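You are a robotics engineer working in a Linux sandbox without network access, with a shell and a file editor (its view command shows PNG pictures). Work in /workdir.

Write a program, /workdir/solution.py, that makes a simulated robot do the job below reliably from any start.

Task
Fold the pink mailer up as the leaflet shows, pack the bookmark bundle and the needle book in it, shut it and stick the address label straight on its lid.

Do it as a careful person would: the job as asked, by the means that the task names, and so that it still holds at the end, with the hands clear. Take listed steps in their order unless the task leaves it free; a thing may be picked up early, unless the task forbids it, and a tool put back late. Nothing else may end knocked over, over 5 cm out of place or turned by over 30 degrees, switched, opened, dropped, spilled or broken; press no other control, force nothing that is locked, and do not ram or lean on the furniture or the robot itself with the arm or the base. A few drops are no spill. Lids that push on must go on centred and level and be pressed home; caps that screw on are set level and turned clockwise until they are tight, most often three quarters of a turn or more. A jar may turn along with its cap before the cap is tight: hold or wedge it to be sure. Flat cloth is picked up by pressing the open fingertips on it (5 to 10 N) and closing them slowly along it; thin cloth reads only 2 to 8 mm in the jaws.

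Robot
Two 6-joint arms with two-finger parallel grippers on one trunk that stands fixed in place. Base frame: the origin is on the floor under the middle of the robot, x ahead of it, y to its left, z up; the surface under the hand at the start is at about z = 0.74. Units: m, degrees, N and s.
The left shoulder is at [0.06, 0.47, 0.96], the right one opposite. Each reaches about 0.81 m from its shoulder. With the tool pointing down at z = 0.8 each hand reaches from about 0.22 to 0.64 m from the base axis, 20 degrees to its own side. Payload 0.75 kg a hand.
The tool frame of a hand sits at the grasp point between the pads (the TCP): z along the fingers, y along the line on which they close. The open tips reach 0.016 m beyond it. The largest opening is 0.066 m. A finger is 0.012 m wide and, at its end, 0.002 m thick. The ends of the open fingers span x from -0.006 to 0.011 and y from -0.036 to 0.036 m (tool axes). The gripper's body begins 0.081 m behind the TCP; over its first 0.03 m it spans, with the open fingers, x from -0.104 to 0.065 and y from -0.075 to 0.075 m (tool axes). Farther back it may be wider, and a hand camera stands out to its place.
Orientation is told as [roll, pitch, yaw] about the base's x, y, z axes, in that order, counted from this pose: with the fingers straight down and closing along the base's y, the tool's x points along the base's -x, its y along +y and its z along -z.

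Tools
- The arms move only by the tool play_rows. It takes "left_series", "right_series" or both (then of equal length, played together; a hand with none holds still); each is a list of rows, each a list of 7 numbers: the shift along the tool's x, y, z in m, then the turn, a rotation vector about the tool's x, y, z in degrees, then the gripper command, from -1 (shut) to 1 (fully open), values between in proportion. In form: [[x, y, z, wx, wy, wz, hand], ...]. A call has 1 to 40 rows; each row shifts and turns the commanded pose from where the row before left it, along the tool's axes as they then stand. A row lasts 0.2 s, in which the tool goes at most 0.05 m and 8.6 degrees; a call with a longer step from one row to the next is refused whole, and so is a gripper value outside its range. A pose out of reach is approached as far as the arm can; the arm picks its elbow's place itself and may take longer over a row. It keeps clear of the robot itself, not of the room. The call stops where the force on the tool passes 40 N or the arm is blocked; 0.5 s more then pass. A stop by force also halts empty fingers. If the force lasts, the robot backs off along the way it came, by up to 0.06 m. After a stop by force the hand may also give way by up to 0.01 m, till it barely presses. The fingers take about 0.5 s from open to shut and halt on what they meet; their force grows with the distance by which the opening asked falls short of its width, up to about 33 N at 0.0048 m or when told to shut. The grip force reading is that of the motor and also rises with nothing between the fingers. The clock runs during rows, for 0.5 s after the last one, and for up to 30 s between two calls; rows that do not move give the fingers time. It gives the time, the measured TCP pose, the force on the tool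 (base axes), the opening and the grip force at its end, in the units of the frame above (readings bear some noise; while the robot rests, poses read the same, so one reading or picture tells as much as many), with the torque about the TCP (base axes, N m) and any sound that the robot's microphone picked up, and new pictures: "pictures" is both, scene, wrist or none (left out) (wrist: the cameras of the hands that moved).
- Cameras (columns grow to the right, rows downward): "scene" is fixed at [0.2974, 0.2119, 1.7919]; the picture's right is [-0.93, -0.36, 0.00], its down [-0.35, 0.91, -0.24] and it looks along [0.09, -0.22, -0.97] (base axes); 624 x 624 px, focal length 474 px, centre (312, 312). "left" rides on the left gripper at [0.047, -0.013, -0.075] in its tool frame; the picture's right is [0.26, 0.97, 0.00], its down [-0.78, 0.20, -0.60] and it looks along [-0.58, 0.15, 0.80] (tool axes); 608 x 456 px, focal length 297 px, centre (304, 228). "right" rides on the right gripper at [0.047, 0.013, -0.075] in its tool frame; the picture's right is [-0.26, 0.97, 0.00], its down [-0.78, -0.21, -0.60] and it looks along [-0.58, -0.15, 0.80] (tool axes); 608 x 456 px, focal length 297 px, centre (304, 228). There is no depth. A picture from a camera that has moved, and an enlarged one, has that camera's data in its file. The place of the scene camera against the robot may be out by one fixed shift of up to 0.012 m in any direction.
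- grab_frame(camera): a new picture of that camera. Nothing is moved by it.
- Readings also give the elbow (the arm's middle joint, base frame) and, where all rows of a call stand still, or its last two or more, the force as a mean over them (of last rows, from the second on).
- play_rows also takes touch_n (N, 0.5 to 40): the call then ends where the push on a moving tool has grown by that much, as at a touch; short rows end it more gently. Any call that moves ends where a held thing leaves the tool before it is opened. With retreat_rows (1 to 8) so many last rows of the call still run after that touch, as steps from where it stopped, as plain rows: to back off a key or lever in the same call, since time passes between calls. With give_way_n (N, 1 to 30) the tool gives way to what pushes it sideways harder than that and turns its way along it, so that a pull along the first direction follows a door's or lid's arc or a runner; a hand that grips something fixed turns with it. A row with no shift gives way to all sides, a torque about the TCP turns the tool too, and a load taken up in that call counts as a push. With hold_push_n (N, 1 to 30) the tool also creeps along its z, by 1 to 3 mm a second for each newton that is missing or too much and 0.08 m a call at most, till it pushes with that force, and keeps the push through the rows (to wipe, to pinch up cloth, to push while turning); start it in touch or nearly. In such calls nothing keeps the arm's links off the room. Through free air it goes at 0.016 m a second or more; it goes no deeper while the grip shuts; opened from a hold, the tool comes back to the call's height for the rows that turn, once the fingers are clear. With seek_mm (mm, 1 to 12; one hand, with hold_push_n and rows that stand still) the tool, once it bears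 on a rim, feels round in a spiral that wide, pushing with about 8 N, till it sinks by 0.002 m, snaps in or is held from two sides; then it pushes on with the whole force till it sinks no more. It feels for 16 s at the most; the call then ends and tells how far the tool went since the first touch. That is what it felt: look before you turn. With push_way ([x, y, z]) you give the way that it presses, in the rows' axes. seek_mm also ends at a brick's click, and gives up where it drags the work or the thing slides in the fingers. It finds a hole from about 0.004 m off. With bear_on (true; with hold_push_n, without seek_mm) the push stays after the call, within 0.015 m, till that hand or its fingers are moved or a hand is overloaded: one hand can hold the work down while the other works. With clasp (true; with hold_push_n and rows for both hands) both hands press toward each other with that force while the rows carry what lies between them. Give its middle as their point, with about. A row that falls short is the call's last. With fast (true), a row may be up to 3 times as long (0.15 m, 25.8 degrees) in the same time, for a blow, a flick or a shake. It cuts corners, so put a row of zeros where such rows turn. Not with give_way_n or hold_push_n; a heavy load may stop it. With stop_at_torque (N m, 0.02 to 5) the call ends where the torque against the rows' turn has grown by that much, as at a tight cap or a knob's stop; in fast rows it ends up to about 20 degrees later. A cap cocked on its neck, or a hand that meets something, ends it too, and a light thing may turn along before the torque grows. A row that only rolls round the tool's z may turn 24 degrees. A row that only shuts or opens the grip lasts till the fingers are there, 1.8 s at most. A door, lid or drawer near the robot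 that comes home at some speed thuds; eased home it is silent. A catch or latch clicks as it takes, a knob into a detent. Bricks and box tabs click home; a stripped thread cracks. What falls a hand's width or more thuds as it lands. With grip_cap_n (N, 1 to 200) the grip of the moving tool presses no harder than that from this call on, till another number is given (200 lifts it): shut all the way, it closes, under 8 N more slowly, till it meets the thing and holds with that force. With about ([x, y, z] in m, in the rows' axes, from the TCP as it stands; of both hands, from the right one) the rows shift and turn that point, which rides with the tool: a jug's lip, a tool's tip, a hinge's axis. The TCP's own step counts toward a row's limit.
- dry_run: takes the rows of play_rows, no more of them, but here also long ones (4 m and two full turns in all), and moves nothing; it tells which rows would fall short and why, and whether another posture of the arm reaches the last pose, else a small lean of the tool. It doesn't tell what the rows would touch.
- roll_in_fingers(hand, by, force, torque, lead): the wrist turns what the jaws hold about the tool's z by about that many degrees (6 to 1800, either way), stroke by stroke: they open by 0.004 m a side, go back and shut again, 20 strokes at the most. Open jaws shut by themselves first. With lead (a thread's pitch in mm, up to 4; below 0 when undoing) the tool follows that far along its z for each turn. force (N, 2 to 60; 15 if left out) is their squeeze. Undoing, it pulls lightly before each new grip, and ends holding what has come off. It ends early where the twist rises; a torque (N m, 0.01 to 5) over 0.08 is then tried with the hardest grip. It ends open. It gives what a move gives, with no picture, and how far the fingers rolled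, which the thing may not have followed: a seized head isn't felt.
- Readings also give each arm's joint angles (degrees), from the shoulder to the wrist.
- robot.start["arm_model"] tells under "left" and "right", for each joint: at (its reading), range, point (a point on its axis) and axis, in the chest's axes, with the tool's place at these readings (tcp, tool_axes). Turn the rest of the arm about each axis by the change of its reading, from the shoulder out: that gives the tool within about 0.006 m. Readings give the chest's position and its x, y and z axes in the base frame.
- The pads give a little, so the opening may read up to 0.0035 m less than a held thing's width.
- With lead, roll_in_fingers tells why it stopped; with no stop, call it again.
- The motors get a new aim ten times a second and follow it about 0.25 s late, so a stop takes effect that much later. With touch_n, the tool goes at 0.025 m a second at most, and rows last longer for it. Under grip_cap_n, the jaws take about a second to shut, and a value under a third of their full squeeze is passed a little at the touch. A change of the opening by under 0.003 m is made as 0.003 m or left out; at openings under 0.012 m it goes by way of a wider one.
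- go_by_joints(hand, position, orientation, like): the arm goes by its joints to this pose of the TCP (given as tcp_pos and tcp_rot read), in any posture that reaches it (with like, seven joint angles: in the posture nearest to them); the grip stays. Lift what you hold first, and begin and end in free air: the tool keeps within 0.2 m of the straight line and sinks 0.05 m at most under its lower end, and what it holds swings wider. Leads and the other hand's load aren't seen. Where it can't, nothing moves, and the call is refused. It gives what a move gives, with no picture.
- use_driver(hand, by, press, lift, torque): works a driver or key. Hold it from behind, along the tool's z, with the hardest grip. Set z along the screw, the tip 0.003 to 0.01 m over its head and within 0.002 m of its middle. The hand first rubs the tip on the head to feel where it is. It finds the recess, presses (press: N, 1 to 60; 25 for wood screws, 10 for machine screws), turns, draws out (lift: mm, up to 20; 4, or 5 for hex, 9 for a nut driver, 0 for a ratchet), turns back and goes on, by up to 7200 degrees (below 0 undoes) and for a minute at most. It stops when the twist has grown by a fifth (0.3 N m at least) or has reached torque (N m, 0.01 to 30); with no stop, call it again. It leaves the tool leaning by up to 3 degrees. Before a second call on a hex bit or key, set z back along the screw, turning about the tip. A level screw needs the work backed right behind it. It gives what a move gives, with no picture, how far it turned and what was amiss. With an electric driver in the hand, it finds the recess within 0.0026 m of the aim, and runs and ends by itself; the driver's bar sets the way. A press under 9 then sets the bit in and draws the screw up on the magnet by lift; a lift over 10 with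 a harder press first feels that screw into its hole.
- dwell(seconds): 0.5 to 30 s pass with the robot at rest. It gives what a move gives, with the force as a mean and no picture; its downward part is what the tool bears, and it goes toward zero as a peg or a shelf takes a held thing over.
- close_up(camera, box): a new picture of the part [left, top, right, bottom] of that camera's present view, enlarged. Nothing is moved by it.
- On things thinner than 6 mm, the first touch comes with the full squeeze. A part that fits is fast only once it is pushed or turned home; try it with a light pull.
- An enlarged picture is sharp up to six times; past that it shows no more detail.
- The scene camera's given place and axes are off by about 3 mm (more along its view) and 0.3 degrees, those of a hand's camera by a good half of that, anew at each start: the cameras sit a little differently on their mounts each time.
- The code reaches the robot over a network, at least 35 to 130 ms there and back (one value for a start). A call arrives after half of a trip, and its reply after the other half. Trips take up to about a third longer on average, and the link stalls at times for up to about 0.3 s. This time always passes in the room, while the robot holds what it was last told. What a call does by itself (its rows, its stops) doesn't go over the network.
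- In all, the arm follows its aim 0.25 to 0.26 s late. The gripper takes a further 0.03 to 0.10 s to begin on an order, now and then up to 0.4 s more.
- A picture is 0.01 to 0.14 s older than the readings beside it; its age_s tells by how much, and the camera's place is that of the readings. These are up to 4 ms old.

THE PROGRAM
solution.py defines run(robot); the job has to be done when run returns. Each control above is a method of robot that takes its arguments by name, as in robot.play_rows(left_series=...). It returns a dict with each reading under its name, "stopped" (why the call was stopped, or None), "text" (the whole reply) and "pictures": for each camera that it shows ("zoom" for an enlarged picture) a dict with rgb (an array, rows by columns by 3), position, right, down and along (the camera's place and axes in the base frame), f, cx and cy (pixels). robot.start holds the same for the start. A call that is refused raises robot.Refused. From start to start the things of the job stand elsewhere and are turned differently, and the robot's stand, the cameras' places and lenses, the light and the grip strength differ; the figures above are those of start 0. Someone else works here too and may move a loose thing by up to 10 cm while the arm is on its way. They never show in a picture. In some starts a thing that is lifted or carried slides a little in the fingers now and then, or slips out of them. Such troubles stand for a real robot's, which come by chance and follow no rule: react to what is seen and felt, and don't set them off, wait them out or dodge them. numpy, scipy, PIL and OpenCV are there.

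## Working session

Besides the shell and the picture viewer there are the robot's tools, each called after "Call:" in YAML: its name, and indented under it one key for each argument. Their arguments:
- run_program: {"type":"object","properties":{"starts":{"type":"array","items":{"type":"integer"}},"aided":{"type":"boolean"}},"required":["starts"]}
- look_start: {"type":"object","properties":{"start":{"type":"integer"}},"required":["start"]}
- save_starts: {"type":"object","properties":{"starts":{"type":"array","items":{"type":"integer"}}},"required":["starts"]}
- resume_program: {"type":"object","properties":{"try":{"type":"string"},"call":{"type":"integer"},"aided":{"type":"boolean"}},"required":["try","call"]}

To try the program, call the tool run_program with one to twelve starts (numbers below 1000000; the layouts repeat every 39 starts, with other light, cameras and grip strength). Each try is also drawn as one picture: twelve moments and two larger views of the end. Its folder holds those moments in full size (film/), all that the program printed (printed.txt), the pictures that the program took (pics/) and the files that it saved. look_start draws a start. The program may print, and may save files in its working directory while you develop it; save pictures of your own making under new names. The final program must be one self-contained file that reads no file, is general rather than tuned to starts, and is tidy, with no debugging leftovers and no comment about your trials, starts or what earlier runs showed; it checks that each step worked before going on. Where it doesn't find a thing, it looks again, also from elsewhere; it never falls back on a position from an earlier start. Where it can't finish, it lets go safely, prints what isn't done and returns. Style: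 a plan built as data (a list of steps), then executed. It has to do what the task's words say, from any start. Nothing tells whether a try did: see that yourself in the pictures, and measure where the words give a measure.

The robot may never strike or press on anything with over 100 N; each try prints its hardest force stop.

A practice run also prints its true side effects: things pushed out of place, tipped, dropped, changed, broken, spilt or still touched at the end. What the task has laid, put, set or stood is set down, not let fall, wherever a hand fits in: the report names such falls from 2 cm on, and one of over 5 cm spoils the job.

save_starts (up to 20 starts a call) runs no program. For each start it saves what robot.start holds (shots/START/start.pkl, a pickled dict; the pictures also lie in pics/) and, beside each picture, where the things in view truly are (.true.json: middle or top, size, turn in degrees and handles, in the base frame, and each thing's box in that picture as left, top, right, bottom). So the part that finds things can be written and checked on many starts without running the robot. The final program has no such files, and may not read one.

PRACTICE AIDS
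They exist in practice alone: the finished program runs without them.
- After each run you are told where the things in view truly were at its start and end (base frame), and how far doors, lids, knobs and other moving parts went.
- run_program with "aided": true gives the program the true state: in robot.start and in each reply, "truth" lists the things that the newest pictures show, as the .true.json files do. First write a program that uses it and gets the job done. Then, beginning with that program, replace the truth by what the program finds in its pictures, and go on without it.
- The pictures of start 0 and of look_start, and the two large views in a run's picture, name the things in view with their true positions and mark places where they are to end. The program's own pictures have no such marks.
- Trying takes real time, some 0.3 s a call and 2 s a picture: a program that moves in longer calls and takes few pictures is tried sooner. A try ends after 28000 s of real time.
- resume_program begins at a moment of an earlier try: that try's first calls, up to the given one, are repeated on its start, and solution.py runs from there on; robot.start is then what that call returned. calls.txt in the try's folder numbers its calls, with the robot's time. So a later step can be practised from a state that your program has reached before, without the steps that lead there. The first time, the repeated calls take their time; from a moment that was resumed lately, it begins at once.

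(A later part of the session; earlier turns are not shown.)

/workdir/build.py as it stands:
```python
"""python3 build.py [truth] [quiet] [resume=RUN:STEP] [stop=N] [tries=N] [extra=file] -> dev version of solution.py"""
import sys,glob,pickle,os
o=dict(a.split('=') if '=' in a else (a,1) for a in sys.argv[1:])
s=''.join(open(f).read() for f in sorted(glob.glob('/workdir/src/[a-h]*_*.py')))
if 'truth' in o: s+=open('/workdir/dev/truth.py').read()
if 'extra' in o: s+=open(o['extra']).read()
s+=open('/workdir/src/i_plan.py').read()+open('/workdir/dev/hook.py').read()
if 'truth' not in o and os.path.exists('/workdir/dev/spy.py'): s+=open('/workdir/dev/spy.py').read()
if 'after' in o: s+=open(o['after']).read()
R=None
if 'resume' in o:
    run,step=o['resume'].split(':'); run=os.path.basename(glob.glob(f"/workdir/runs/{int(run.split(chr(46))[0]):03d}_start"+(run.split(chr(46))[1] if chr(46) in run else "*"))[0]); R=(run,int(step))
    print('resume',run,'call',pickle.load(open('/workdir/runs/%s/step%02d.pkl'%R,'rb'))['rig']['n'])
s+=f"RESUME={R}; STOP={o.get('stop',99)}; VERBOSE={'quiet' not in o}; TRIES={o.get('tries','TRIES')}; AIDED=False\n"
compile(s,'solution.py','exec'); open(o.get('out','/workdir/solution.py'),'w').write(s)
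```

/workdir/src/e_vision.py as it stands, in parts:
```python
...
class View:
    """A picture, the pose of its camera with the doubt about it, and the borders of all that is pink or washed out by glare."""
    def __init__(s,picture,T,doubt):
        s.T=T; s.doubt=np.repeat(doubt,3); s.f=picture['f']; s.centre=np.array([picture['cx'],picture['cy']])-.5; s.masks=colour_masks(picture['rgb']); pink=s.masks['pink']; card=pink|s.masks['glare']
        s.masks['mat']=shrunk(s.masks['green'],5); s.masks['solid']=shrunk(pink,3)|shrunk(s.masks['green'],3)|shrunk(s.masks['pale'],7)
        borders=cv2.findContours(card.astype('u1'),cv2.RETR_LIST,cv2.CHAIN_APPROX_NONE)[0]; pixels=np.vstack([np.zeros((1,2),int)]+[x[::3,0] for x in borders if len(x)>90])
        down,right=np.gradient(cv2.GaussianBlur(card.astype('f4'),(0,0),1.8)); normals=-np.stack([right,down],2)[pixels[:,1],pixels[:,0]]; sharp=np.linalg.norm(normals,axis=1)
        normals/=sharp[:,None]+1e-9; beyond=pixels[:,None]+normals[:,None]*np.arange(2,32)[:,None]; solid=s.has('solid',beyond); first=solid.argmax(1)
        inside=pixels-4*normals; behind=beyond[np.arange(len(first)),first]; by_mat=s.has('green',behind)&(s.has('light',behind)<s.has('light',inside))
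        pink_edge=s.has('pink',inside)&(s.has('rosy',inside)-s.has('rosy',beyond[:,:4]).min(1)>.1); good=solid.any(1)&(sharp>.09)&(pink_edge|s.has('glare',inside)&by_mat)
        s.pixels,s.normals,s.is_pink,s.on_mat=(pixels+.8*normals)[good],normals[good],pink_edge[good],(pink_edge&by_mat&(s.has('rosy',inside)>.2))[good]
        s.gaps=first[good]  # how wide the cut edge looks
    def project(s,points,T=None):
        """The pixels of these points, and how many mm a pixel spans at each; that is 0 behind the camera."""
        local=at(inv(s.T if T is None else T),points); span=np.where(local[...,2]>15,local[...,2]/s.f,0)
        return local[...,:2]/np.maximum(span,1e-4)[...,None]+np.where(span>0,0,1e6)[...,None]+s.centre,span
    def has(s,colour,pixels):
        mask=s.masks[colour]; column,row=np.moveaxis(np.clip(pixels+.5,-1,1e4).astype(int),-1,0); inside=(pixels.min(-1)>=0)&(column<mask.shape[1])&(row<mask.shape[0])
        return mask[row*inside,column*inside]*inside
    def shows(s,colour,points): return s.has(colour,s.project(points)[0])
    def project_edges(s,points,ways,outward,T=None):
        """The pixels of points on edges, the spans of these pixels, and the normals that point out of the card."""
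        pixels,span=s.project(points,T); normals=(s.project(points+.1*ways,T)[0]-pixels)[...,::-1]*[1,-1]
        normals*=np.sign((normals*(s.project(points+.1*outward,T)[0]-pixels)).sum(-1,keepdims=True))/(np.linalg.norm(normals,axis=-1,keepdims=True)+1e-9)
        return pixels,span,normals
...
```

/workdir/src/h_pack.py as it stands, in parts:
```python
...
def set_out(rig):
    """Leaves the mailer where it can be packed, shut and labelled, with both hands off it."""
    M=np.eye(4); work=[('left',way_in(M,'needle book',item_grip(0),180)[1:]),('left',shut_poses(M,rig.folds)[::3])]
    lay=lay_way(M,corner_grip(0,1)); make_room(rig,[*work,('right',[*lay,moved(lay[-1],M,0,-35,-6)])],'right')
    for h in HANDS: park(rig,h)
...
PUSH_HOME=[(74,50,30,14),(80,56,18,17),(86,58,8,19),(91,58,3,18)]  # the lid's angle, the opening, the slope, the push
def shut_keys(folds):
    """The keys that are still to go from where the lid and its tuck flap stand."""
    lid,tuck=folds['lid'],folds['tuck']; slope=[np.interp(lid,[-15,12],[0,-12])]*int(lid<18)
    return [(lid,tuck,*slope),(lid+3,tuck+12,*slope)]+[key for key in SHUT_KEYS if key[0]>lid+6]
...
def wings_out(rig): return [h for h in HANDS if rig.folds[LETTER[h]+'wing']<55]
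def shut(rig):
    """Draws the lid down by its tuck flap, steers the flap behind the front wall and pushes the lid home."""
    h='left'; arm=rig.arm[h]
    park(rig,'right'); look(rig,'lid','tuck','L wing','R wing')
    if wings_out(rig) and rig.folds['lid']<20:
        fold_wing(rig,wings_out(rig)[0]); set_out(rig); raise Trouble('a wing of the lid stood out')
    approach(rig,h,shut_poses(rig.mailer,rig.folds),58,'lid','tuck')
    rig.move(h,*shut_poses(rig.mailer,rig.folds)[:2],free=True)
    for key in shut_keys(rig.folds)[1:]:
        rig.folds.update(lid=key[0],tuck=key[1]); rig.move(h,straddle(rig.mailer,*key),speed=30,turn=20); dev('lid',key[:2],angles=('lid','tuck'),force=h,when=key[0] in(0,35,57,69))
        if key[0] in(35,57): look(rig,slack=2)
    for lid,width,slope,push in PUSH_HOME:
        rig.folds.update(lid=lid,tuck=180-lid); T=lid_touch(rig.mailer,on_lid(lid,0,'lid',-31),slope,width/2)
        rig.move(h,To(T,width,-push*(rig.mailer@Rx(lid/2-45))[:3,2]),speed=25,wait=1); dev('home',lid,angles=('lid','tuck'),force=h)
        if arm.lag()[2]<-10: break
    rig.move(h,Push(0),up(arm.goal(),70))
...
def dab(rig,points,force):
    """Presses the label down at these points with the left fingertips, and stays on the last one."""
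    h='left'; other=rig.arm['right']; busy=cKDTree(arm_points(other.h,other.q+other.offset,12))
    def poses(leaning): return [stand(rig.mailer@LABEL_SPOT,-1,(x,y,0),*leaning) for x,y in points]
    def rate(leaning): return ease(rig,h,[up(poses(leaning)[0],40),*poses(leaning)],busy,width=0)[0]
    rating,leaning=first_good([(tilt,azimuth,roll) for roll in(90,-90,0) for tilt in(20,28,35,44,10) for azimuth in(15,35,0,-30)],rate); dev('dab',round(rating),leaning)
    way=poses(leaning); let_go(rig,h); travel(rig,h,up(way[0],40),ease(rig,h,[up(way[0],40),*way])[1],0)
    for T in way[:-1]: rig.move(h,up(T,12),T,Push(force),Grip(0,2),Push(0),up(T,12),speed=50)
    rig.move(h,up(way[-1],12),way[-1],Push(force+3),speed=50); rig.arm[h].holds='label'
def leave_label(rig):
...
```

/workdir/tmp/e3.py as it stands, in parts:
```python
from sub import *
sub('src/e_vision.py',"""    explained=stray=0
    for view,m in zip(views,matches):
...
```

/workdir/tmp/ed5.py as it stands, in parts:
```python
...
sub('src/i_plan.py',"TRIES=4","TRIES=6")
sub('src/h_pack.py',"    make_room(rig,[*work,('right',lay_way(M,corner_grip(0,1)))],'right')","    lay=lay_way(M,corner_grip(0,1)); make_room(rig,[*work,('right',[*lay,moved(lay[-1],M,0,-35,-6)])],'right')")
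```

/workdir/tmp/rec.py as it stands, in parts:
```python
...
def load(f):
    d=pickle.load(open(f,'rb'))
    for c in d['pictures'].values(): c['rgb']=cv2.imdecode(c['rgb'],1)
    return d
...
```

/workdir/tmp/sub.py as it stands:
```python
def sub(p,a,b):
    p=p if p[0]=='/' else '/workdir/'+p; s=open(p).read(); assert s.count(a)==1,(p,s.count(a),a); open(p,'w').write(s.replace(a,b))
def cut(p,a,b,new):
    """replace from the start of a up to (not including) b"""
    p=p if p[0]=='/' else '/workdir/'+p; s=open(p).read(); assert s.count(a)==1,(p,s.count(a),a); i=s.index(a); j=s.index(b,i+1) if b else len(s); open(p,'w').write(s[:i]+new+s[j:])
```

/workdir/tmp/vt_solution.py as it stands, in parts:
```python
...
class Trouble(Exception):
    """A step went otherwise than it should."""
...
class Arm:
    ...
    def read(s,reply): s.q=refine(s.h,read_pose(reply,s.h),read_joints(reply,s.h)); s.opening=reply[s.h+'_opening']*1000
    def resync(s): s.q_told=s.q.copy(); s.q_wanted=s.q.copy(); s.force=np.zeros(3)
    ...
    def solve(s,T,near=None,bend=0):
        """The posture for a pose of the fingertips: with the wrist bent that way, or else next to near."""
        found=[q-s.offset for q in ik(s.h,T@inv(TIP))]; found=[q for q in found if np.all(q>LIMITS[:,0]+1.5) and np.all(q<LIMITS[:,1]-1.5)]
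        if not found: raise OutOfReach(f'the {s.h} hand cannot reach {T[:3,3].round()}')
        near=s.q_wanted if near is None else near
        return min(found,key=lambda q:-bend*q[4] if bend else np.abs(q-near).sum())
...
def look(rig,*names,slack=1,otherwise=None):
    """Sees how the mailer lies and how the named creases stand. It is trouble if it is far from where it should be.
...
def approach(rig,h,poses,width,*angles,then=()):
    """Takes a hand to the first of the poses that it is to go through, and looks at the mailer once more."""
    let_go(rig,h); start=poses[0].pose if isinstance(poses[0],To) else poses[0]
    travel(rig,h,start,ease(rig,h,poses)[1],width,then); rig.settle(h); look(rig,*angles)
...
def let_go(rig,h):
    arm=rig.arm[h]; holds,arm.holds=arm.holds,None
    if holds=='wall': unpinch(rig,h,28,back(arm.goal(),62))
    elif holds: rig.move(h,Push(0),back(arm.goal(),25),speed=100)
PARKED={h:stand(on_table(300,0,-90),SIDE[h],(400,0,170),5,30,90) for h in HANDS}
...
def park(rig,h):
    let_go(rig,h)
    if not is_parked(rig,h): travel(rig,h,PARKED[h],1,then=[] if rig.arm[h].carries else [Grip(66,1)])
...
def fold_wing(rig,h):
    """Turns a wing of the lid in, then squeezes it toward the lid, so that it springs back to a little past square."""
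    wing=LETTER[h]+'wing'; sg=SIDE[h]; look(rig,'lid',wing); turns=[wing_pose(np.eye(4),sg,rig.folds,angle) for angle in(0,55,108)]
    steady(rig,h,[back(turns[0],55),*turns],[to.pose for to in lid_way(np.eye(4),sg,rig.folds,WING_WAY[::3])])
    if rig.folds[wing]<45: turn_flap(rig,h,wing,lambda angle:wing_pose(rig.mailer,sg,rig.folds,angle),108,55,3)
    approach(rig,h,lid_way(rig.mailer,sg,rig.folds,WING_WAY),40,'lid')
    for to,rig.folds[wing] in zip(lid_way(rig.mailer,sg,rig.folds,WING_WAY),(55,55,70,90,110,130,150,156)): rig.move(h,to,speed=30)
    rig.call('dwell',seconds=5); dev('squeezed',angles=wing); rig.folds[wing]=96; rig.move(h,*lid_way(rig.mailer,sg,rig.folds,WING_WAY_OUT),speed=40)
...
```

View /workdir/runs/102_start79/film.png

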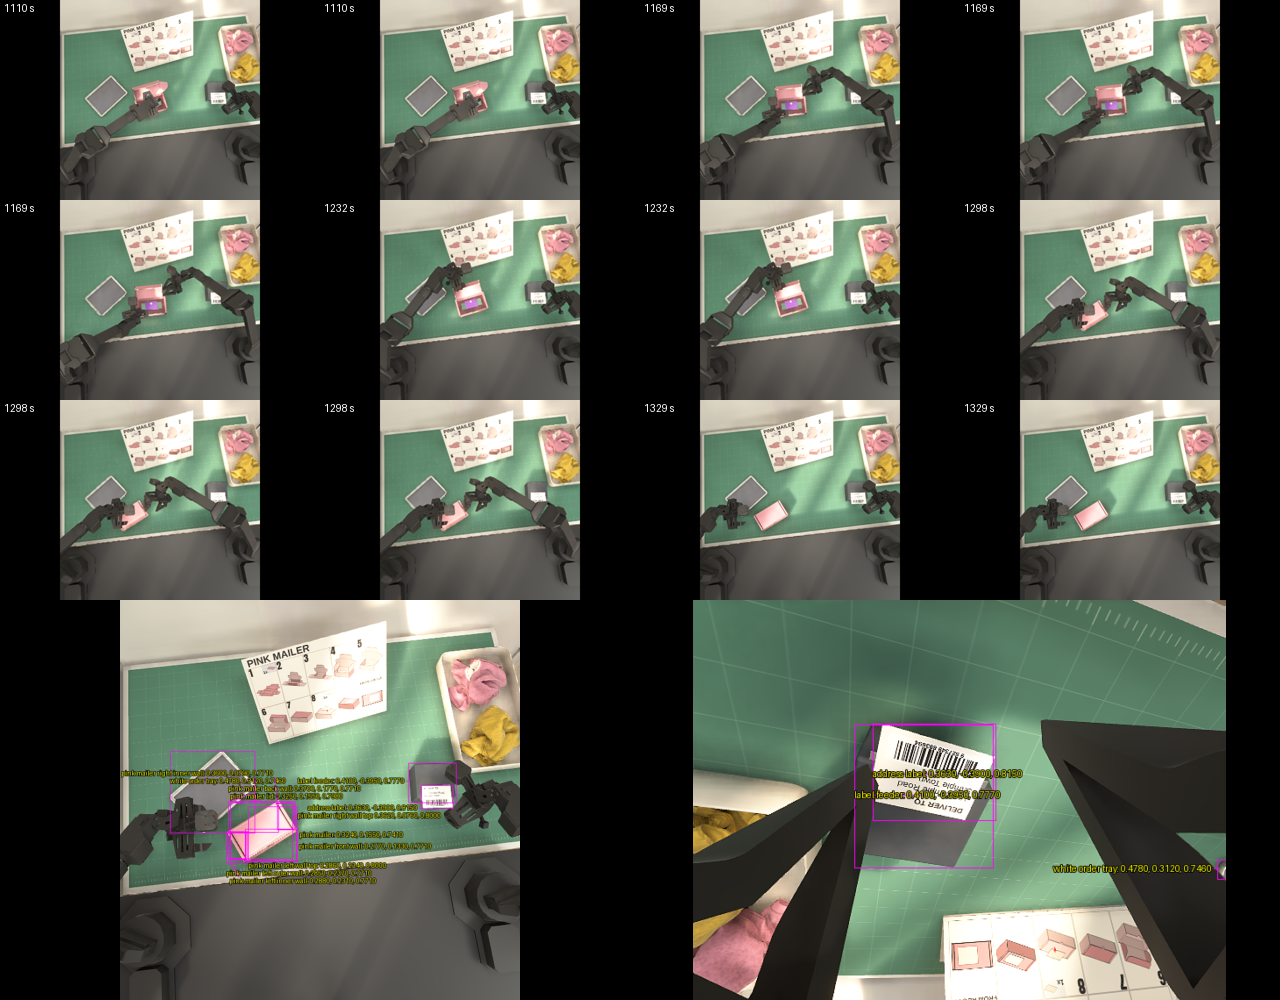

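```bash
cd /workdir && for d in runs/099_start{39,44,47,51,53,55,60,61,70,72,102} runs/091_start*; do echo "== $d"; awk '/== 19/{p=1} /== 20/{p=0} p' $d/log.txt | sed -n '/lid (69/,$p' | cut -c1-130 | awk '{$1="";$2="";print}' | tr '\n' '|' | sed 's/home//g; s/  */ /g'; echo; done
```

```text
== runs/099_start39
 lid (69, 112) lag[ 0 -2 -2] F[-3 -1 15]| 74 lag[ 1 -6 -4] F[ 1 2 14]| 80 lag[ 4 -8 -1] F[ 5 5 15]| 86 lag[ 6 -6 2] F[-1 2 14]| 91 lag[ 6 -5 -1] F[-7 -4 17]| look (-8.3,-16.2,1.1) err(1.0,-2.2,-0.4) 548/11 lid=94/92(e91,s1)|
== runs/099_start44
 lid (69, 112) lag[1 0 0] F[1 1 8]| 74 lag[ 1 -1 -1] F[1 1 8]| 80 lag[ 9 4 10] F[2 1 4]| 86 lag[9 2 6] F[-2 0 12]| 91 lag[6 0 0] F[-8 -3 15]| look (-2.2,-5.6,-0.6) err(-2.9,3.5,0.5) 549/1 lid=91/92(e91,s15)| unsure 549 1| peer right 24| look (-1.3,-0.3,-0.0) 963/0 lid=90/999(e91,s3)|
== runs/099_start47
 lid (69, 112) lag[ 0 2 -2] F[-2 -1 12]| 74 lag[4 5 7] F[3 0 4]| 80 lag[ 8 5 11] F[3 0 3]| 86 lag[9 4 7] F[ 0 1 12]| 91 lag[7 3 1] F[-5 -3 16]| look (-6.2,-4.8,-0.1) err(-0.6,1.6,-0.2) 477/15 lid=92/92(e91,s1)|
== runs/099_start51
 lid (69, 112) lag[ 2 -1 -3] F[-1 0 10]| 74 lag[5 2 8] F[-3 -1 4]| 80 lag[ 9 3 10] F[0 0 2]| 86 lag[10 2 7] F[-6 -2 7]| 91 lag[6 0 1] F[-1 -1 14]| look (-2.1,0.1,-0.1) err(1.4,-0.0,-0.0) 467/6 lid=92/92(e91,s5)| unsure 467 6| peer right 24| look (-1.5,-0.2,-0.0) 817/13 lid=92/999(e91,s1)|
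== runs/099_start53
 lid (69, 112) lag[-1 2 1] F[-2 -1 11]| 74 lag[2 3 6] F[3 1 5]| 80 lag[ 8 3 10] F[3 1 4]| 86 lag[8 2 8] F[-6 -2 6]| 91 lag[5 0 3] F[-5 -3 12]| look (-2.0,2.9,-0.1) err(1.3,4.3,0.4) 671/5 lid=91/92(e91,s15)| unsure 671 5| peer right 24| look (-0.9,-0.2,-0.1) 1061/10 lid=89/999(e91,s3)|
== runs/099_start55
 lid (69, 112) lag[-1 1 -2] F[ 2 -2 10]| 74 lag[ 0 -3 -3] F[-3 1 11]| 80 lag[7 5 9] F[-1 0 5]| 86 lag[8 4 8] F[-3 -1 9]| 91 lag[6 2 1] F[-7 -5 14]| look (-3.9,-3.1,-0.5) err(2.0,-2.4,-0.0) 668/8 lid=90/92(e91,s15)| unsure 668 8| peer right 24| look (-1.4,-0.2,-0.0) 1081/6 lid=90/999(e91,s3)|
== runs/099_start60
 lid (69, 112) lag[ 2 -1 1] F[1 2 7]| 74 lag[ 2 -5 -3] F[-4 0 12]| 80 lag[9 4 9] F[1 2 6]| 86 lag[9 4 7] F[-3 -2 9]| 91 lag[6 1 1] F[-8 -6 14]| look (-4.3,-9.5,-0.1) err(-2.0,5.4,-0.4) 672/1 lid=92/92(e91,s1)|
== runs/099_start61
 lid (69, 112) lag[-1 -2 0] F[ 0 -1 9]| 74 lag[ 1 -1 5] F[3 1 4]| 80 lag[ 8 2 11] F[-2 -1 2]| 86 lag[ 8 1 10] F[-2 0 5]| 91 lag[4 0 4] F[-7 -3 10]| look (-2.1,-2.1,-0.5) err(6.2,2.9,-0.4) 562/1 lid=91/92(e91,s15)| unsure 562 1| peer right 24| look (-1.1,-0.2,0.1) 965/4 lid=91/999(e91,s15)|
== runs/099_start70
 lid (69, 112) lag[ 0 0 -1] F[-1 0 10]| 74 lag[ 1 -4 -2] F[ 1 2 10]| 80 lag[ 9 3 11] F[5 2 4]| 86 lag[9 2 7] F[-7 -1 10]| 91 lag[5 0 1] F[-8 -3 16]| look (-2.8,-9.4,-0.7) err(4.7,-2.5,-0.1) 477/7 lid=94/92(e91,s1)|
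== runs/099_start72
 lid (69, 112) lag[ 1 -3 1] F[-1 1 10]| 74 lag[ 2 -6 -3] F[ 1 2 11]| 80 lag[8 4 9] F[-1 0 5]| 86 lag[8 3 8] F[-4 -1 11]| 91 lag[5 2 2] F[-4 -3 14]| look (-2.9,-11.4,0.0) err(4.7,2.0,-0.5) 578/1 lid=92/92(e91,s1)|
== runs/099_start102
 lid (69, 112) lag[0 2 2] F[ 3 -1 6]| 74 lag[3 1 8] F[4 1 3]| 80 lag[ 7 2 11] F[ 0 -1 3]| 86 lag[8 1 8] F[-1 0 10]| 91 lag[5 1 2] F[-4 -2 13]| look (0.0,2.3,-0.8) err(-3.9,6.1,0.1) 844/7 lid=92/92(e91,s1)|
== runs/091_start0

== runs/091_start34
 lid (69, 112) lag[0 1 0] F[-3 0 10]| 74 lag[3 3 7] F[3 0 5]| 80 lag[ 8 3 11] F[-1 -1 4]| 86 lag[8 2 9] F[ 0 1 10]| 91 lag[6 1 2] F[-6 -2 14]| look (-5.0,-4.1,-0.0) err(-2.3,1.4,-0.1) 598/10 lid=92/92(e91,s1)|
== runs/091_start35
 lid (69, 112) lag[ 0 -2 0] F[1 1 7]| 74 lag[ 1 -7 -2] F[1 2 9]| 80 lag[7 1 8] F[1 1 5]| 86 lag[7 1 8] F[ 4 0 10]| 91 lag[5 0 2] F[-3 -2 15]| look (-4.2,-7.7,-0.3) err(4.3,-0.9,-0.1) 642/10 lid=92/92(e91,s1)|
== runs/091_start37
 lid (69, 112) lag[1 0 1] F[2 1 5]| 74 lag[ 1 -4 -2] F[1 2 7]| 80 lag[5 1 6] F[-2 -1 4]| 86 lag[8 3 8] F[-4 -2 3]| 91 lag[6 1 3] F[-3 -2 12]| look (-4.3,-9.0,0.1) err(-0.3,-2.7,-0.1) 583/4 lid=92/92(e91,s1)|
== runs/091_start38
 lid (69, 112) lag[ 0 -1 -1] F[-5 -1 12]| 74 lag[ 1 -5 -3] F[-1 2 12]| 80 lag[7 3 9] F[1 1 6]| 86 lag[7 2 7] F[-4 -1 12]| 91 lag[4 1 1] F[-8 -4 14]| look (-3.3,-10.4,-0.2) err(2.6,13.1,0.0) 569/2 lid=92/92(e91,s1)|
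== runs/091_start40
 lid (69, 112) lag[1 0 1] F[-3 -1 14]| 74 lag[ 1 -4 -2] F[-1 2 13]| 80 lag[ 7 3 10] F[3 0 6]| 86 lag[8 2 6] F[-6 -1 13]| 91 lag[5 1 0] F[-10 -3 18]| look (-6.6,-11.0,-0.0) err(4.0,4.7,0.9) 808/9 lid=92/92(e91,s1)|
== runs/091_start41
 lid (69, 112) lag[ 0 2 -1] F[-1 -1 9]| 74 lag[ 1 -5 -5] F[ 4 1 11]| 80 lag[ 4 -7 -3] F[-2 2 10]| 86 lag[8 0 7] F[5 2 8]| 91 lag[ 8 -1 2] F[-3 -2 13]| look (-4.8,-17.1,-3.0) err(-1.3,2.9,-0.4) 672/10 lid=92/91(e91,s1)|
== runs/091_start42
 lid (69, 112) lag[ 0 0 -2] F[-1 0 12]| 74 lag[2 0 4] F[1 2 5]| 80 lag[ 9 3 11] F[0 1 5]| 86 lag[10 3 7] F[-7 -2 10]| 91 lag[6 1 1] F[-10 -4 15]| look (-3.6,-3.0,0.2) err(-2.0,-0.5,0.1) 637/10 lid=92/92(e91,s1)|
```

```bash
cd /workdir && python3 - <<'E'
import sys; sys.path.insert(0,'tmp')
from sub import *
p='src/h_pack.py'
sub(p,'''def shut(rig):
    """Draws the lid down by its tuck flap, steers the flap behind the front wall and pushes the lid home."""
    h='left'; arm=rig.arm[h]
    park(rig,'right'); look(rig,'lid','tuck','L wing','R wing')
    if wings_out(rig) and rig.folds['lid']<20:
        fold_wing(rig,wings_out(rig)[0]); set_out(rig); raise Trouble('a wing of the lid stood out')
    approach(''','''def shut(rig):
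    """Shuts the lid with its wings in; if it only stands ajar, a press on its front edge will do."""
    park(rig,'right'); look(rig,'lid','tuck','L wing','R wing')
    if wings_out(rig) and rig.folds['lid']<20: fold_wing(rig,wings_out(rig)[0]); set_out(rig); look(rig,'lid','tuck','L wing','R wing')
    if wings_out(rig): raise Trouble('a wing of the lid stands out')
    if rig.folds['lid']<66: return draw_lid_down(rig)
    dab(rig,[LID_EDGE],20); let_go(rig,'left')
def draw_lid_down(rig):
    """Draws the lid down by its tuck flap, steers the flap behind the front wall and pushes the lid home."""
    h='left'; arm=rig.arm[h]
    approach(''')
sub(p,'''def shut_keys(folds):''','''LID_EDGE=(-20,-34)  # from the label's spot
def shut_keys(folds):''')
sub(p,'''"""Presses the label down at these points with the left fingertips, and stays on the last one."""''','''"""Presses on the lid at these points from the label's spot with the left fingertips, and stays on the last one."""''')
sub(p,"rig.arm[h].holds='label'","rig.arm[h].holds='lid'")
E
python3 build.py quiet resume=99.79:19 stop=20
```

```text
resume 099_start79 call 760
```

Call:
resume_program:
  try: "099_start79"
  call: 760
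  aided: true

```text
start 79: the program ran to its end; ended at 1259 s after 118 calls; force stops 0; side effects: none; picture: runs/103_start79/film.png
truly, at the start (base frame, m): pink mailer middle [0.324, 0.001, 0.741], turned -99.0 degrees; bookmark bundle middle [0.444, 0.355, 0.753], turned 40.0 degrees; pink mailer inside top [0.328, 0.001, 0.743], turned -99.0 degrees; needle book middle [0.508, 0.272, 0.753], turned 34.0 degrees; address label middle [0.363, -0.39, 0.815], turned -95.0 degrees; pink mailer left inner wall middle [0.352, 0.185, 0.741], turned to -0.0 degrees (shut 90.0, open 0.0); pink mailer left wall top middle [0.347, 0.153, 0.741], turned to -0.0 degrees (shut 90.0, open 0.0); pink mailer left outer wall middle [0.342, 0.121, 0.741], turned to -0.0 degrees (shut 90.0, open 0.0); pink mailer left back ear middle [0.419, 0.098, 0.741], turned to 0.0 degrees (shut 90.0, open 0.0); pink mailer left front ear middle [0.262, 0.122, 0.741], turned to -0.0 degrees (shut 90.0, open 0.0); white order tray middle [0.478, 0.312, 0.746], turned 38.0 degrees; pink mailer right outer wall middle [0.306, -0.118, 0.741], turned to -0.0 degrees (shut 90.0, open 0.0); pink mailer right back ear middle [0.386, -0.119, 0.741], turned to 0.0 degrees (shut 90.0, open 0.0); pink mailer left lid wing middle [0.498, 0.077, 0.741], turned to 0.0 degrees (shut 90.0, open 0.0); pink mailer back wall middle [0.404, -0.011, 0.741], turned to -0.0 degrees (shut 90.0, open 0.0); pink mailer right wall top middle [0.301, -0.15, 0.741], turned to -0.0 degrees (shut 90.0, open 0.0)
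truly, at the end (base frame, m): address label middle [0.363, -0.39, 0.815], turned -95.0 degrees; pink mailer left wall top middle [0.358, 0.11, 0.8], turned to 93.9 degrees (shut 90.0, open 0.0); pink mailer left lid wing middle [0.361, 0.102, 0.777], turned to 91.4 degrees (shut 90.0, open 0.0); pink mailer left outer wall middle [0.358, 0.114, 0.771], turned to 89.5 degrees (shut 90.0, open 0.0); pink mailer left inner wall middle [0.359, 0.107, 0.771], turned to 85.4 degrees (shut 90.0, open 0.0); pink mailer left front ear middle [0.329, 0.105, 0.77], turned to 89.4 degrees (shut 90.0, open 0.0); pink mailer lid middle [0.374, 0.024, 0.798], turned to 91.5 degrees (shut 90.0, open 0.0); label feeder middle [0.41, -0.395, 0.777], turned -95.0 degrees; pink mailer back wall middle [0.424, 0.033, 0.771], turned to 91.2 degrees (shut 90.0, open 0.0); pink mailer tuck flap middle [0.326, 0.015, 0.77], turned to 88.1 degrees (shut 90.0, open 0.0); pink mailer front wall middle [0.323, 0.015, 0.771], turned to 89.3 degrees (shut 90.0, open 0.0); pink mailer right wall top middle [0.39, -0.062, 0.8], turned to 93.7 degrees (shut 90.0, open 0.0); pink mailer right lid wing middle [0.39, -0.054, 0.777], turned to 89.9 degrees (shut 90.0, open 0.0); pink mailer right inner wall middle [0.389, -0.058, 0.771], turned to 85.6 degrees (shut 90.0, open 0.0); white order tray middle [0.478, 0.312, 0.746], turned 38.0 degrees; pink mailer right outer wall middle [0.39, -0.065, 0.771], turned to 89.5 degrees (shut 90.0, open 0.0)
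truly, parts that move: pink mailer left inner wall turns from 90 (shut) to 0 (open) degrees: -0 at the start, -0 to 85.9 on the way, 85.4 at the end; pink mailer left wall top turns from 90 (shut) to 0 (open) degrees: -0 at the start, -0 to 95.7 on the way, 93.9 at the end; pink mailer left outer wall turns from 90 (shut) to 0 (open) degrees: -0 at the start, -0 to 89.6 on the way, 89.5 at the end; pink mailer left back ear turns from 90 (shut) to 0 (open) degrees: 0 at the start, 0 to 0 on the way, 0 at the end; pink mailer left front ear turns from 90 (shut) to 0 (open) degrees: -0 at the start, -0 to 89.5 on the way, 89.4 at the end; pink mailer right outer wall turns from 90 (shut) to 0 (open) degrees: -0 at the start, -0 to 89.6 on the way, 89.5 at the end; pink mailer right back ear turns from 90 (shut) to 0 (open) degrees: 0 at the start, 0 to 89.4 on the way, 89.4 at the end; pink mailer left lid wing turns from 90 (shut) to 0 (open) degrees: 0 at the start, 0 to 91.6 on the way, 91.4 at the end
calls 878 sim 1258 real 125
```

```bash
cd /workdir && sed -n '/squeezed/,$p' runs/103_start79/log.txt | cut -c1-190 
```

```text
813 1180 squeezed
817 1184 look (-0.3,-0.7,-0.5) err(2.5,5.1,1.0) 1027/17
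817 1184 place 20 [385.  20.] -80
825 1200 look (-0.3,-0.2,-0.2) err(3.2,5.0,0.8) 914/17
827 1205 pinch side wall 8.4
829 1208 dragged right lag[-2  1  1] F[ 3 -4  5]
833 1209 look (5.1,-2.7,0.6) err(8.5,4.7,-0.4) 777/14
838 1217 look (-3.3,-0.4,0.3) err(4.0,3.6,0.9) 925/8 lid=-34/999(e-36,s3) tuck=69/999(e70,s1) LW=91/91(e92,s1) RW=88/90(e89,s1)
846 1225 look (-0.1,-0.3,-0.0) err(3.9,3.3,0.9) 1107/9 lid=-34/-35(e-34,s2) tuck=69/70(e69,s1)
850 1232 lid (0, 90) lag[ 2 -2  0] F[ 9  7 -2]
853 1237 lid (35, 95) lag[1 2 0] F[13  7 -1]
856 1237 look (0.6,-2.5,0.2) err(5.1,3.7,0.1) 627/3
859 1242 lid (57, 113) lag[ 0  2 -1] F[-1  0  6]
862 1242 look (-0.6,2.3,0.1) err(5.1,3.9,0.2) 736/10
864 1246 lid (69, 112) lag[-1  1 -2] F[-4 -2 10]
865 1247 home 74 lag[ 0 -1  0] F[2 1 6]
866 1249 home 80 lag[7 3 8] F[-3 -1  4]
867 1251 home 86 lag[8 2 8] F[-5 -1  6]
868 1252 home 91 lag[5 0 2] F[-5 -3 13]
872 1255 look (-2.4,-2.2,-0.2) err(5.1,4.3,1.0) 658/1
872 1255 peer left 24
878 1258 look (0.2,-0.4,0.0) err(5.4,3.9,1.0) 1200/13 lid=91/92(e91,s1)
878 1258 look (0.2,-0.4,0.0) err(5.3,4.0,1.0) 1345/13 lid=90/92(e70,s1) tuck=103/88(e103,s5)
878 1258 == end
```

```bash
cd /workdir && for d in runs/099_start* runs/091_start* runs/089_start* runs/087_start*; do w=$(awk '/== 14/{p=1} /== 16/{p=0} p' $d/log.txt | grep -o '[LR]W=[0-9]*/[0-9]*' | awk -F'[=/]' '$2>80{a[$1]=$2"/"$3} END{print a["LW"],a["RW"]}'); echo "${d##*/} $w $(grep -h 'lid (57\|lid (69\|home 74\|home 80' $d/log.txt | grep -o 'lag\[[^]]*\]' | tr '\n' ' ') $(awk '/home 91/{p=1;next} p&&/look/{print $4,$5; exit}' $d/log.txt)"; done
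```

```text
099_start102 93/93 92/93 lag[1 1 1] lag[0 2 2] lag[3 1 8] lag[ 7  2 11]  (0.0,2.3,-0.8) err(-3.9,6.1,0.1)
099_start39 95/96 95/96 lag[2 3 5] lag[ 0 -2 -2] lag[ 1 -6 -4] lag[ 4 -8 -1]  (-8.3,-16.2,1.1) err(1.0,-2.2,-0.4)
099_start44 95/95 96/96 lag[2 2 1] lag[1 0 0] lag[ 1 -1 -1] lag[ 9  4 10]  (-2.2,-5.6,-0.6) err(-2.9,3.5,0.5)
099_start47 95/94 92/92 lag[2 4 1] lag[ 0  2 -2] lag[4 5 7] lag[ 8  5 11]  (-6.2,-4.8,-0.1) err(-0.6,1.6,-0.2)
099_start51 94/93 96/97 lag[3 1 1] lag[ 2 -1 -3] lag[5 2 8] lag[ 9  3 10]  (-2.1,0.1,-0.1) err(1.4,-0.0,-0.0)
099_start53 96/95 90/90 lag[1 2 1] lag[-1  2  1] lag[2 3 6] lag[ 8  3 10]  (-2.0,2.9,-0.1) err(1.3,4.3,0.4)
099_start55 95/94 95/95 lag[0 2 0] lag[-1  1 -2] lag[ 0 -3 -3] lag[7 5 9]  (-3.9,-3.1,-0.5) err(2.0,-2.4,-0.0)
099_start60 97/96 96/96 lag[ 3 -2  1] lag[ 2 -1  1] lag[ 2 -5 -3] lag[9 4 9]  (-4.3,-9.5,-0.1) err(-2.0,5.4,-0.4)
099_start61 97/96 90/90 lag[ 1 -2  0] lag[-1 -2  0] lag[ 1 -1  5] lag[ 8  2 11]  (-2.1,-2.1,-0.5) err(6.2,2.9,-0.4)
099_start70 96/96 94/95 lag[2 0 1] lag[ 0  0 -1] lag[ 1 -4 -2] lag[ 9  3 11]  (-2.8,-9.4,-0.7) err(4.7,-2.5,-0.1)
099_start72 94/94 92/92 lag[1 2 2] lag[ 1 -3  1] lag[ 2 -6 -3] lag[8 4 9]  (-2.9,-11.4,0.0) err(4.7,2.0,-0.5)
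099_start79 92/92 165/12 lag[3 0 0] lag[ 3 -1  2] lag[ 3 -4 -1] lag[ 4 -6 -1] lag[3 7 1] lag[11  4  3] lag[5 5 1] lag[11 -3  3] lag[ 8 -2  1] lag[12 -1  1]  (-4.9,-17.0,2.8) err(5.1,2.6,1.1)
091_start0    
091_start34 94/95 94/95 lag[2 1 2] lag[0 1 0] lag[3 3 7] lag[ 8  3 11]  (-5.0,-4.1,-0.0) err(-2.3,1.4,-0.1)
091_start35 95/96 94/94 lag[ 1 -1 -1] lag[ 0 -2  0] lag[ 1 -7 -2] lag[7 1 8]  (-4.2,-7.7,-0.3) err(4.3,-0.9,-0.1)
091_start37 95/95 94/94 lag[ 1  1 -1] lag[1 0 1] lag[ 1 -4 -2] lag[5 1 6]  (-4.3,-9.0,0.1) err(-0.3,-2.7,-0.1)
091_start38 94/94 94/95 lag[0 3 2] lag[ 0 -1 -1] lag[ 1 -5 -3] lag[7 3 9]  (-3.3,-10.4,-0.2) err(2.6,13.1,0.0)
091_start40 98/95 94/93 lag[3 2 4] lag[1 0 1] lag[ 1 -4 -2] lag[ 7  3 10]  (-6.6,-11.0,-0.0) err(4.0,4.7,0.9)
091_start41 95/92 95/95 lag[1 1 1] lag[ 0  2 -1] lag[ 1 -5 -5] lag[ 4 -7 -3]  (-4.8,-17.1,-3.0) err(-1.3,2.9,-0.4)
091_start42 95/95 95/95 lag[1 2 2] lag[ 0  0 -2] lag[2 0 4] lag[ 9  3 11]  (-3.6,-3.0,0.2) err(-2.0,-0.5,0.1)
089_start11 94/95 94/94 lag[2 0 0] lag[ 0 -1 -1] lag[ 2 -5 -3] lag[8 1 8]  (-4.6,-4.7,-0.2) err(5.0,-6.6,-1.1)
089_start17 96/95 95/96 lag[3 2 4] lag[-2  1 -1] lag[4 3 8] lag[ 9  3 12]  (-2.4,0.4,-0.8) err(-0.0,1.0,-0.5)
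089_start19 94/94 94/94 lag[-1  1  1] lag[-2  2  2] lag[4 2 9] lag[6 2 9]  (0.7,4.9,-0.0) err(-8.0,-1.2,0.8)
089_start23 95/95 94/94 lag[ 1  2 -1] lag[-1  2 -2] lag[3 3 4] lag[9 6 9]  (-3.9,-2.1,0.3) err(-5.8,8.0,0.7)
089_start25 95/96 95/96 lag[3 1 2] lag[ 2 -2  0] lag[ 2 -5 -2] lag[ 4 -7 -2]  (-0.7,-41.0,1.1) err(1.5,2.6,-0.2)
089_start27 97/96 96/97 lag[ 1  0 -1] lag[ 0  0 -1] lag[ 1 -6 -2] lag[6 1 7]  (5.6,-8.8,0.5) err(10.7,3.1,0.8)
089_start29 95/95 95/95 lag[1 0 1] lag[1 0 1] lag[ 2 -6 -3] lag[7 1 8]  (-6.2,-12.1,-0.2) err(2.8,-1.7,-0.3)
089_start3 99/97 96/96 lag[1 1 1] lag[ 0 -1  0] lag[ 0 -7 -4] lag[ 3 -7 -3]  (-4.2,-21.6,-3.0) err(-1.1,-1.7,0.3)
089_start30 95/95 95/95 lag[2 2 1] lag[ 0 -1 -3] lag[ 0 -4 -5] lag[8 4 8]  (-1.2,-6.0,-1.9) err(1.2,-3.9,0.4)
089_start32 95/95 93/93 lag[0 2 1] lag[-1  1 -1] lag[2 0 5] lag[7 1 8]  (-2.8,-2.9,-0.0) err(-4.9,9.1,0.9)
089_start34 94/94 95/96 lag[2 2 2] lag[ 1 -2  0] lag[2 0 4] lag[ 8  3 11]  (-1.7,-4.7,0.1) err(-2.6,2.2,-0.0)
089_start7 91/94 95/96 lag[2 1 2] lag[ 0 -1 -1] lag[ 1 -6 -4] lag[ 4 -8 -3]  (-3.7,-22.0,1.7) err(-1.6,-2.1,-1.0)
087_start13 95/96 93/93 lag[2 1 1] lag[ 1  0 -1] lag[ 1 -6 -3] lag[7 2 8]  (-3.6,-8.5,-0.1) err(-1.7,1.2,0.3)
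087_start18 94/94 93/94 lag[1 2 3] lag[-2  1 -1] lag[2 3 6] lag[ 8  3 10]  (-2.1,-2.1,-0.5) err(0.9,-4.8,-0.2)
087_start19    
087_start20 91/91 96/95 lag[1 1 1] lag[-1  1  0] lag[ 0 -5 -3] lag[8 0 7]  (-3.7,-6.7,0.1) err(5.3,-2.5,0.1)
087_start22 94/94 94/94 lag[ 2 -1  0] lag[ 2 -2  1] lag[ 2 -3 -3] lag[ 3 -6 -2]  (-3.7,-22.9,-0.5) err(5.5,1.9,-0.2)
087_start23    
087_start4 95/95 94/94 lag[1 2 3] lag[0 1 0] lag[ 0 -6 -3] lag[ 8  2 10]  (-2.7,-6.4,-0.1) err(2.1,7.9,-0.0)
087_start6 94/92 94/93 lag[3 3 0] lag[-1  2  0] lag[2 3 3] lag[9 5 7]  (-4.3,-3.0,0.3) err(-3.3,2.5,1.0)
087_start8 102/96 93/94 lag[3 0 4] lag[ 0 -3  0] lag[ 1 -8 -2] lag[ 3 -7 -2]  (-6.6,-18.8,-1.4) err(-1.0,0.9,-0.2)
087_start9 95/93 94/95 lag[1 1 4] lag[ 1 -1  0] lag[ 1 -6 -3] lag[ 3 -8 -2]  (-3.9,-15.3,-0.1) err(-1.4,-0.4,0.1)
```

```bash
cd /workdir && cat > tmp/x_ajar.py <<'E'
_restore=restore
def restore(robot,d):
    rig=_restore(robot,pickle.load(open('/workdir/runs/103_start79/step20.pkl','rb')))
    for a in rig.arm.values(): a.read(robot.start); a.resync(); a.offset=a.usual_offset; a.width=66
    rig.folds.update(lid=81,tuck=101); rig.arm['right'].q_wanted=rig.arm['right'].solve(PARKED['right'])
    look(rig,slack=10)
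    return rig
E
python3 build.py quiet resume=99.79:19 stop=20 after=tmp/x_ajar.py; sed -n 880,890p runs/102_start79/calls.txt | cut -c1-100
```

```text
resume 099_start79 call 760
880 1260.6 s grab_frame
881 1260.8 s grab_frame
882 1262.6 s play_rows
883 1263.7 s play_rows
884 1263.8 s grab_frame
885 1264.0 s close_up
886 1264.2 s grab_frame
887 1264.4 s grab_frame
888 1264.8 s close_up
889 1265.0 s grab_frame
890 1265.2 s grab_frame
```

Call:
resume_program:
  try: "102_start79"
  call: 887
  aided: true

```text
start 79: the program ran to its end; ended at 1289 s after 23 calls; force stops 0; side effects: none; picture: runs/104_start79/film.png
truly, at the start (base frame, m): pink mailer middle [0.324, 0.001, 0.741], turned -99.0 degrees; bookmark bundle middle [0.444, 0.355, 0.753], turned 40.0 degrees; pink mailer inside top [0.328, 0.001, 0.743], turned -99.0 degrees; needle book middle [0.508, 0.272, 0.753], turned 34.0 degrees; address label middle [0.363, -0.39, 0.815], turned -95.0 degrees; pink mailer left inner wall middle [0.352, 0.185, 0.741], turned to -0.0 degrees (shut 90.0, open 0.0); pink mailer left wall top middle [0.347, 0.153, 0.741], turned to -0.0 degrees (shut 90.0, open 0.0); pink mailer left outer wall middle [0.342, 0.121, 0.741], turned to -0.0 degrees (shut 90.0, open 0.0); pink mailer left back ear middle [0.419, 0.098, 0.741], turned to 0.0 degrees (shut 90.0, open 0.0); pink mailer left front ear middle [0.262, 0.122, 0.741], turned to -0.0 degrees (shut 90.0, open 0.0); white order tray middle [0.478, 0.312, 0.746], turned 38.0 degrees; pink mailer right outer wall middle [0.306, -0.118, 0.741], turned to -0.0 degrees (shut 90.0, open 0.0); pink mailer right back ear middle [0.386, -0.119, 0.741], turned to 0.0 degrees (shut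 90.0, open 0.0); pink mailer left lid wing middle [0.498, 0.077, 0.741], turned to 0.0 degrees (shut 90.0, open 0.0); pink mailer back wall middle [0.404, -0.011, 0.741], turned to -0.0 degrees (shut 90.0, open 0.0); pink mailer right wall top middle [0.301, -0.15, 0.741], turned to -0.0 degrees (shut 90.0, open 0.0)
truly, at the end (base frame, m): address label middle [0.363, -0.39, 0.815], turned -95.0 degrees; pink mailer left wall top middle [0.335, 0.108, 0.8], turned to 93.3 degrees (shut 90.0, open 0.0); pink mailer left lid wing middle [0.338, 0.1, 0.777], turned to 91.3 degrees (shut 90.0, open 0.0); pink mailer left outer wall middle [0.334, 0.112, 0.771], turned to 89.5 degrees (shut 90.0, open 0.0); pink mailer left inner wall middle [0.336, 0.105, 0.771], turned to 86.0 degrees (shut 90.0, open 0.0); pink mailer left front ear middle [0.306, 0.102, 0.77], turned to 89.4 degrees (shut 90.0, open 0.0); pink mailer lid middle [0.354, 0.023, 0.798], turned to 91.5 degrees (shut 90.0, open 0.0); label feeder middle [0.41, -0.395, 0.777], turned -95.0 degrees; pink mailer back wall middle [0.404, 0.034, 0.771], turned to 91.2 degrees (shut 90.0, open 0.0); pink mailer tuck flap middle [0.306, 0.012, 0.77], turned to 88.1 degrees (shut 90.0, open 0.0); pink mailer front wall middle [0.304, 0.011, 0.771], turned to 89.2 degrees (shut 90.0, open 0.0); pink mailer right wall top middle [0.374, -0.063, 0.8], turned to 93.3 degrees (shut 90.0, open 0.0); pink mailer right lid wing middle [0.373, -0.053, 0.777], turned to 93.8 degrees (shut 90.0, open 0.0); pink mailer right inner wall middle [0.373, -0.059, 0.771], turned to 86.0 degrees (shut 90.0, open 0.0); pink mailer right outer wall middle [0.374, -0.066, 0.771], turned to 89.5 degrees (shut 90.0, open 0.0); white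 order tray middle [0.478, 0.312, 0.746], turned 38.0 degrees
truly, parts that move: pink mailer left inner wall turns from 90 (shut) to 0 (open) degrees: -0 at the start, -0 to 86 on the way, 86 at the end; pink mailer left wall top turns from 90 (shut) to 0 (open) degrees: -0 at the start, -0 to 95.7 on the way, 93.3 at the end; pink mailer left outer wall turns from 90 (shut) to 0 (open) degrees: -0 at the start, -0 to 89.6 on the way, 89.5 at the end; pink mailer left back ear turns from 90 (shut) to 0 (open) degrees: 0 at the start, 0 to 0 on the way, 0 at the end; pink mailer left front ear turns from 90 (shut) to 0 (open) degrees: -0 at the start, -0 to 89.5 on the way, 89.4 at the end; pink mailer right outer wall turns from 90 (shut) to 0 (open) degrees: -0 at the start, -0 to 89.6 on the way, 89.5 at the end; pink mailer right back ear turns from 90 (shut) to 0 (open) degrees: 0 at the start, 0 to 0 on the way, 0 at the end; pink mailer left lid wing turns from 90 (shut) to 0 (open) degrees: 0 at the start, 0 to 91.6 on the way, 91.3 at the end
calls 901 sim 1288 real 16
```

```bash
cd /workdir && cut -c1-190 runs/104_start79/log.txt
```

```text
881 1258 look (-1.6,-19.7,2.4) err(5.6,3.0,0.4) 1317/8
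881 1258 == 19 shut the lid
884 1258 look (-0.3,0.2,0.0) err(5.3,3.2,0.4) 1324/11 lid=81/81(e81,s0) tuck=101/97(e101,s0) LW=92/91(e92,s15) RW=86/94(e86,s15)
884 1258 unsure 1324 11
884 1258 peer right 24
888 1274 look (-0.5,0.1,-0.0)  1740/18 lid=81/999(e81,s0) tuck=101/999(e101,s0) LW=92/999(e92,s15) RW=86/999(e86,s15)
888 1274 dab 16 (20, 15, 90)
895 1282 look (-0.9,-1.0,0.0) err(5.2,3.0,0.4) 1060/6
895 1282 peer left 24
901 1288 look (0.7,0.6,-0.1) err(5.8,3.7,0.3) 1326/7 lid=91/92(e81,s1)
901 1288 look (0.7,0.6,-0.1) err(5.8,3.7,0.3) 1326/7 lid=91/92(e70,s1) tuck=103/88(e103,s5)
901 1288 == end
```

```bash
cd /workdir && python3 final.py && wc solution.py && head -60 solution.py && grep -n "dev\b\|truth\|open(\|pickle" solution.py | head
```

```text
long 856 128 """A picture, the pose of its camera with the doubt about it
2796 lines
  2796  14207 109073 solution.py
"""Folds the pink mailer, packs it, shuts it and sticks the address label on its lid.

Lengths are in mm, angles in degrees, forces in N; a pose is a 4 x 4 matrix. The mailer's frame lies on the table
under the middle of its base, with X to its right and Y toward its lid. The job is the list PLAN at the end.
"""

import re
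from collections import namedtuple

import cv2
import numpy as np
from scipy.optimize import least_squares
from scipy.spatial import cKDTree
from scipy.spatial.transform import Rotation


# ----------------------------------------------------------------------------------------------------------------------
# Poses
# ----------------------------------------------------------------------------------------------------------------------

EX, EY, EZ = np.eye(3)
DOWN = np.diag([-1.0, 1, -1])


def sind(a):
    return np.sin(np.radians(a))


def cosd(a):
    return np.cos(np.radians(a))


def atan2d(y, x):
    return np.degrees(np.arctan2(y, x))


def wrap(a):
    return (a + 180) % 360 - 180


def unit(v):
    return np.array(v, float) / np.linalg.norm(v)


def pose(p=(0, 0, 0), R=None):
    T = np.eye(4)
    T[:3, 3] = p
    if R is not None:
        T[:3, :3] = R
    return T


def shift(x, y, z):
    return pose((x, y, z))


def Rx(a):
    c, n = cosd(a), sind(a)
    return np.array([[1, 0, 0, 0], [0, c, -n, 0], [0, n, c, 0], [0, 0, 0, 1.0]])
```

```bash
cd /workdir && python3 - <<'E'
import sys; sys.path.insert(0,'tmp')
from sub import *
sub('src/e_vision.py','"""A picture, the pose of its camera with the doubt about it, and the borders of all that is pink or washed out by glare."""','"""A picture, the pose of its camera with the doubt about it, and the borders of all that is pink or in glare."""')
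E
python3 final.py && cp solution.py tmp/final_v1.py
```

```text
2796 lines
```

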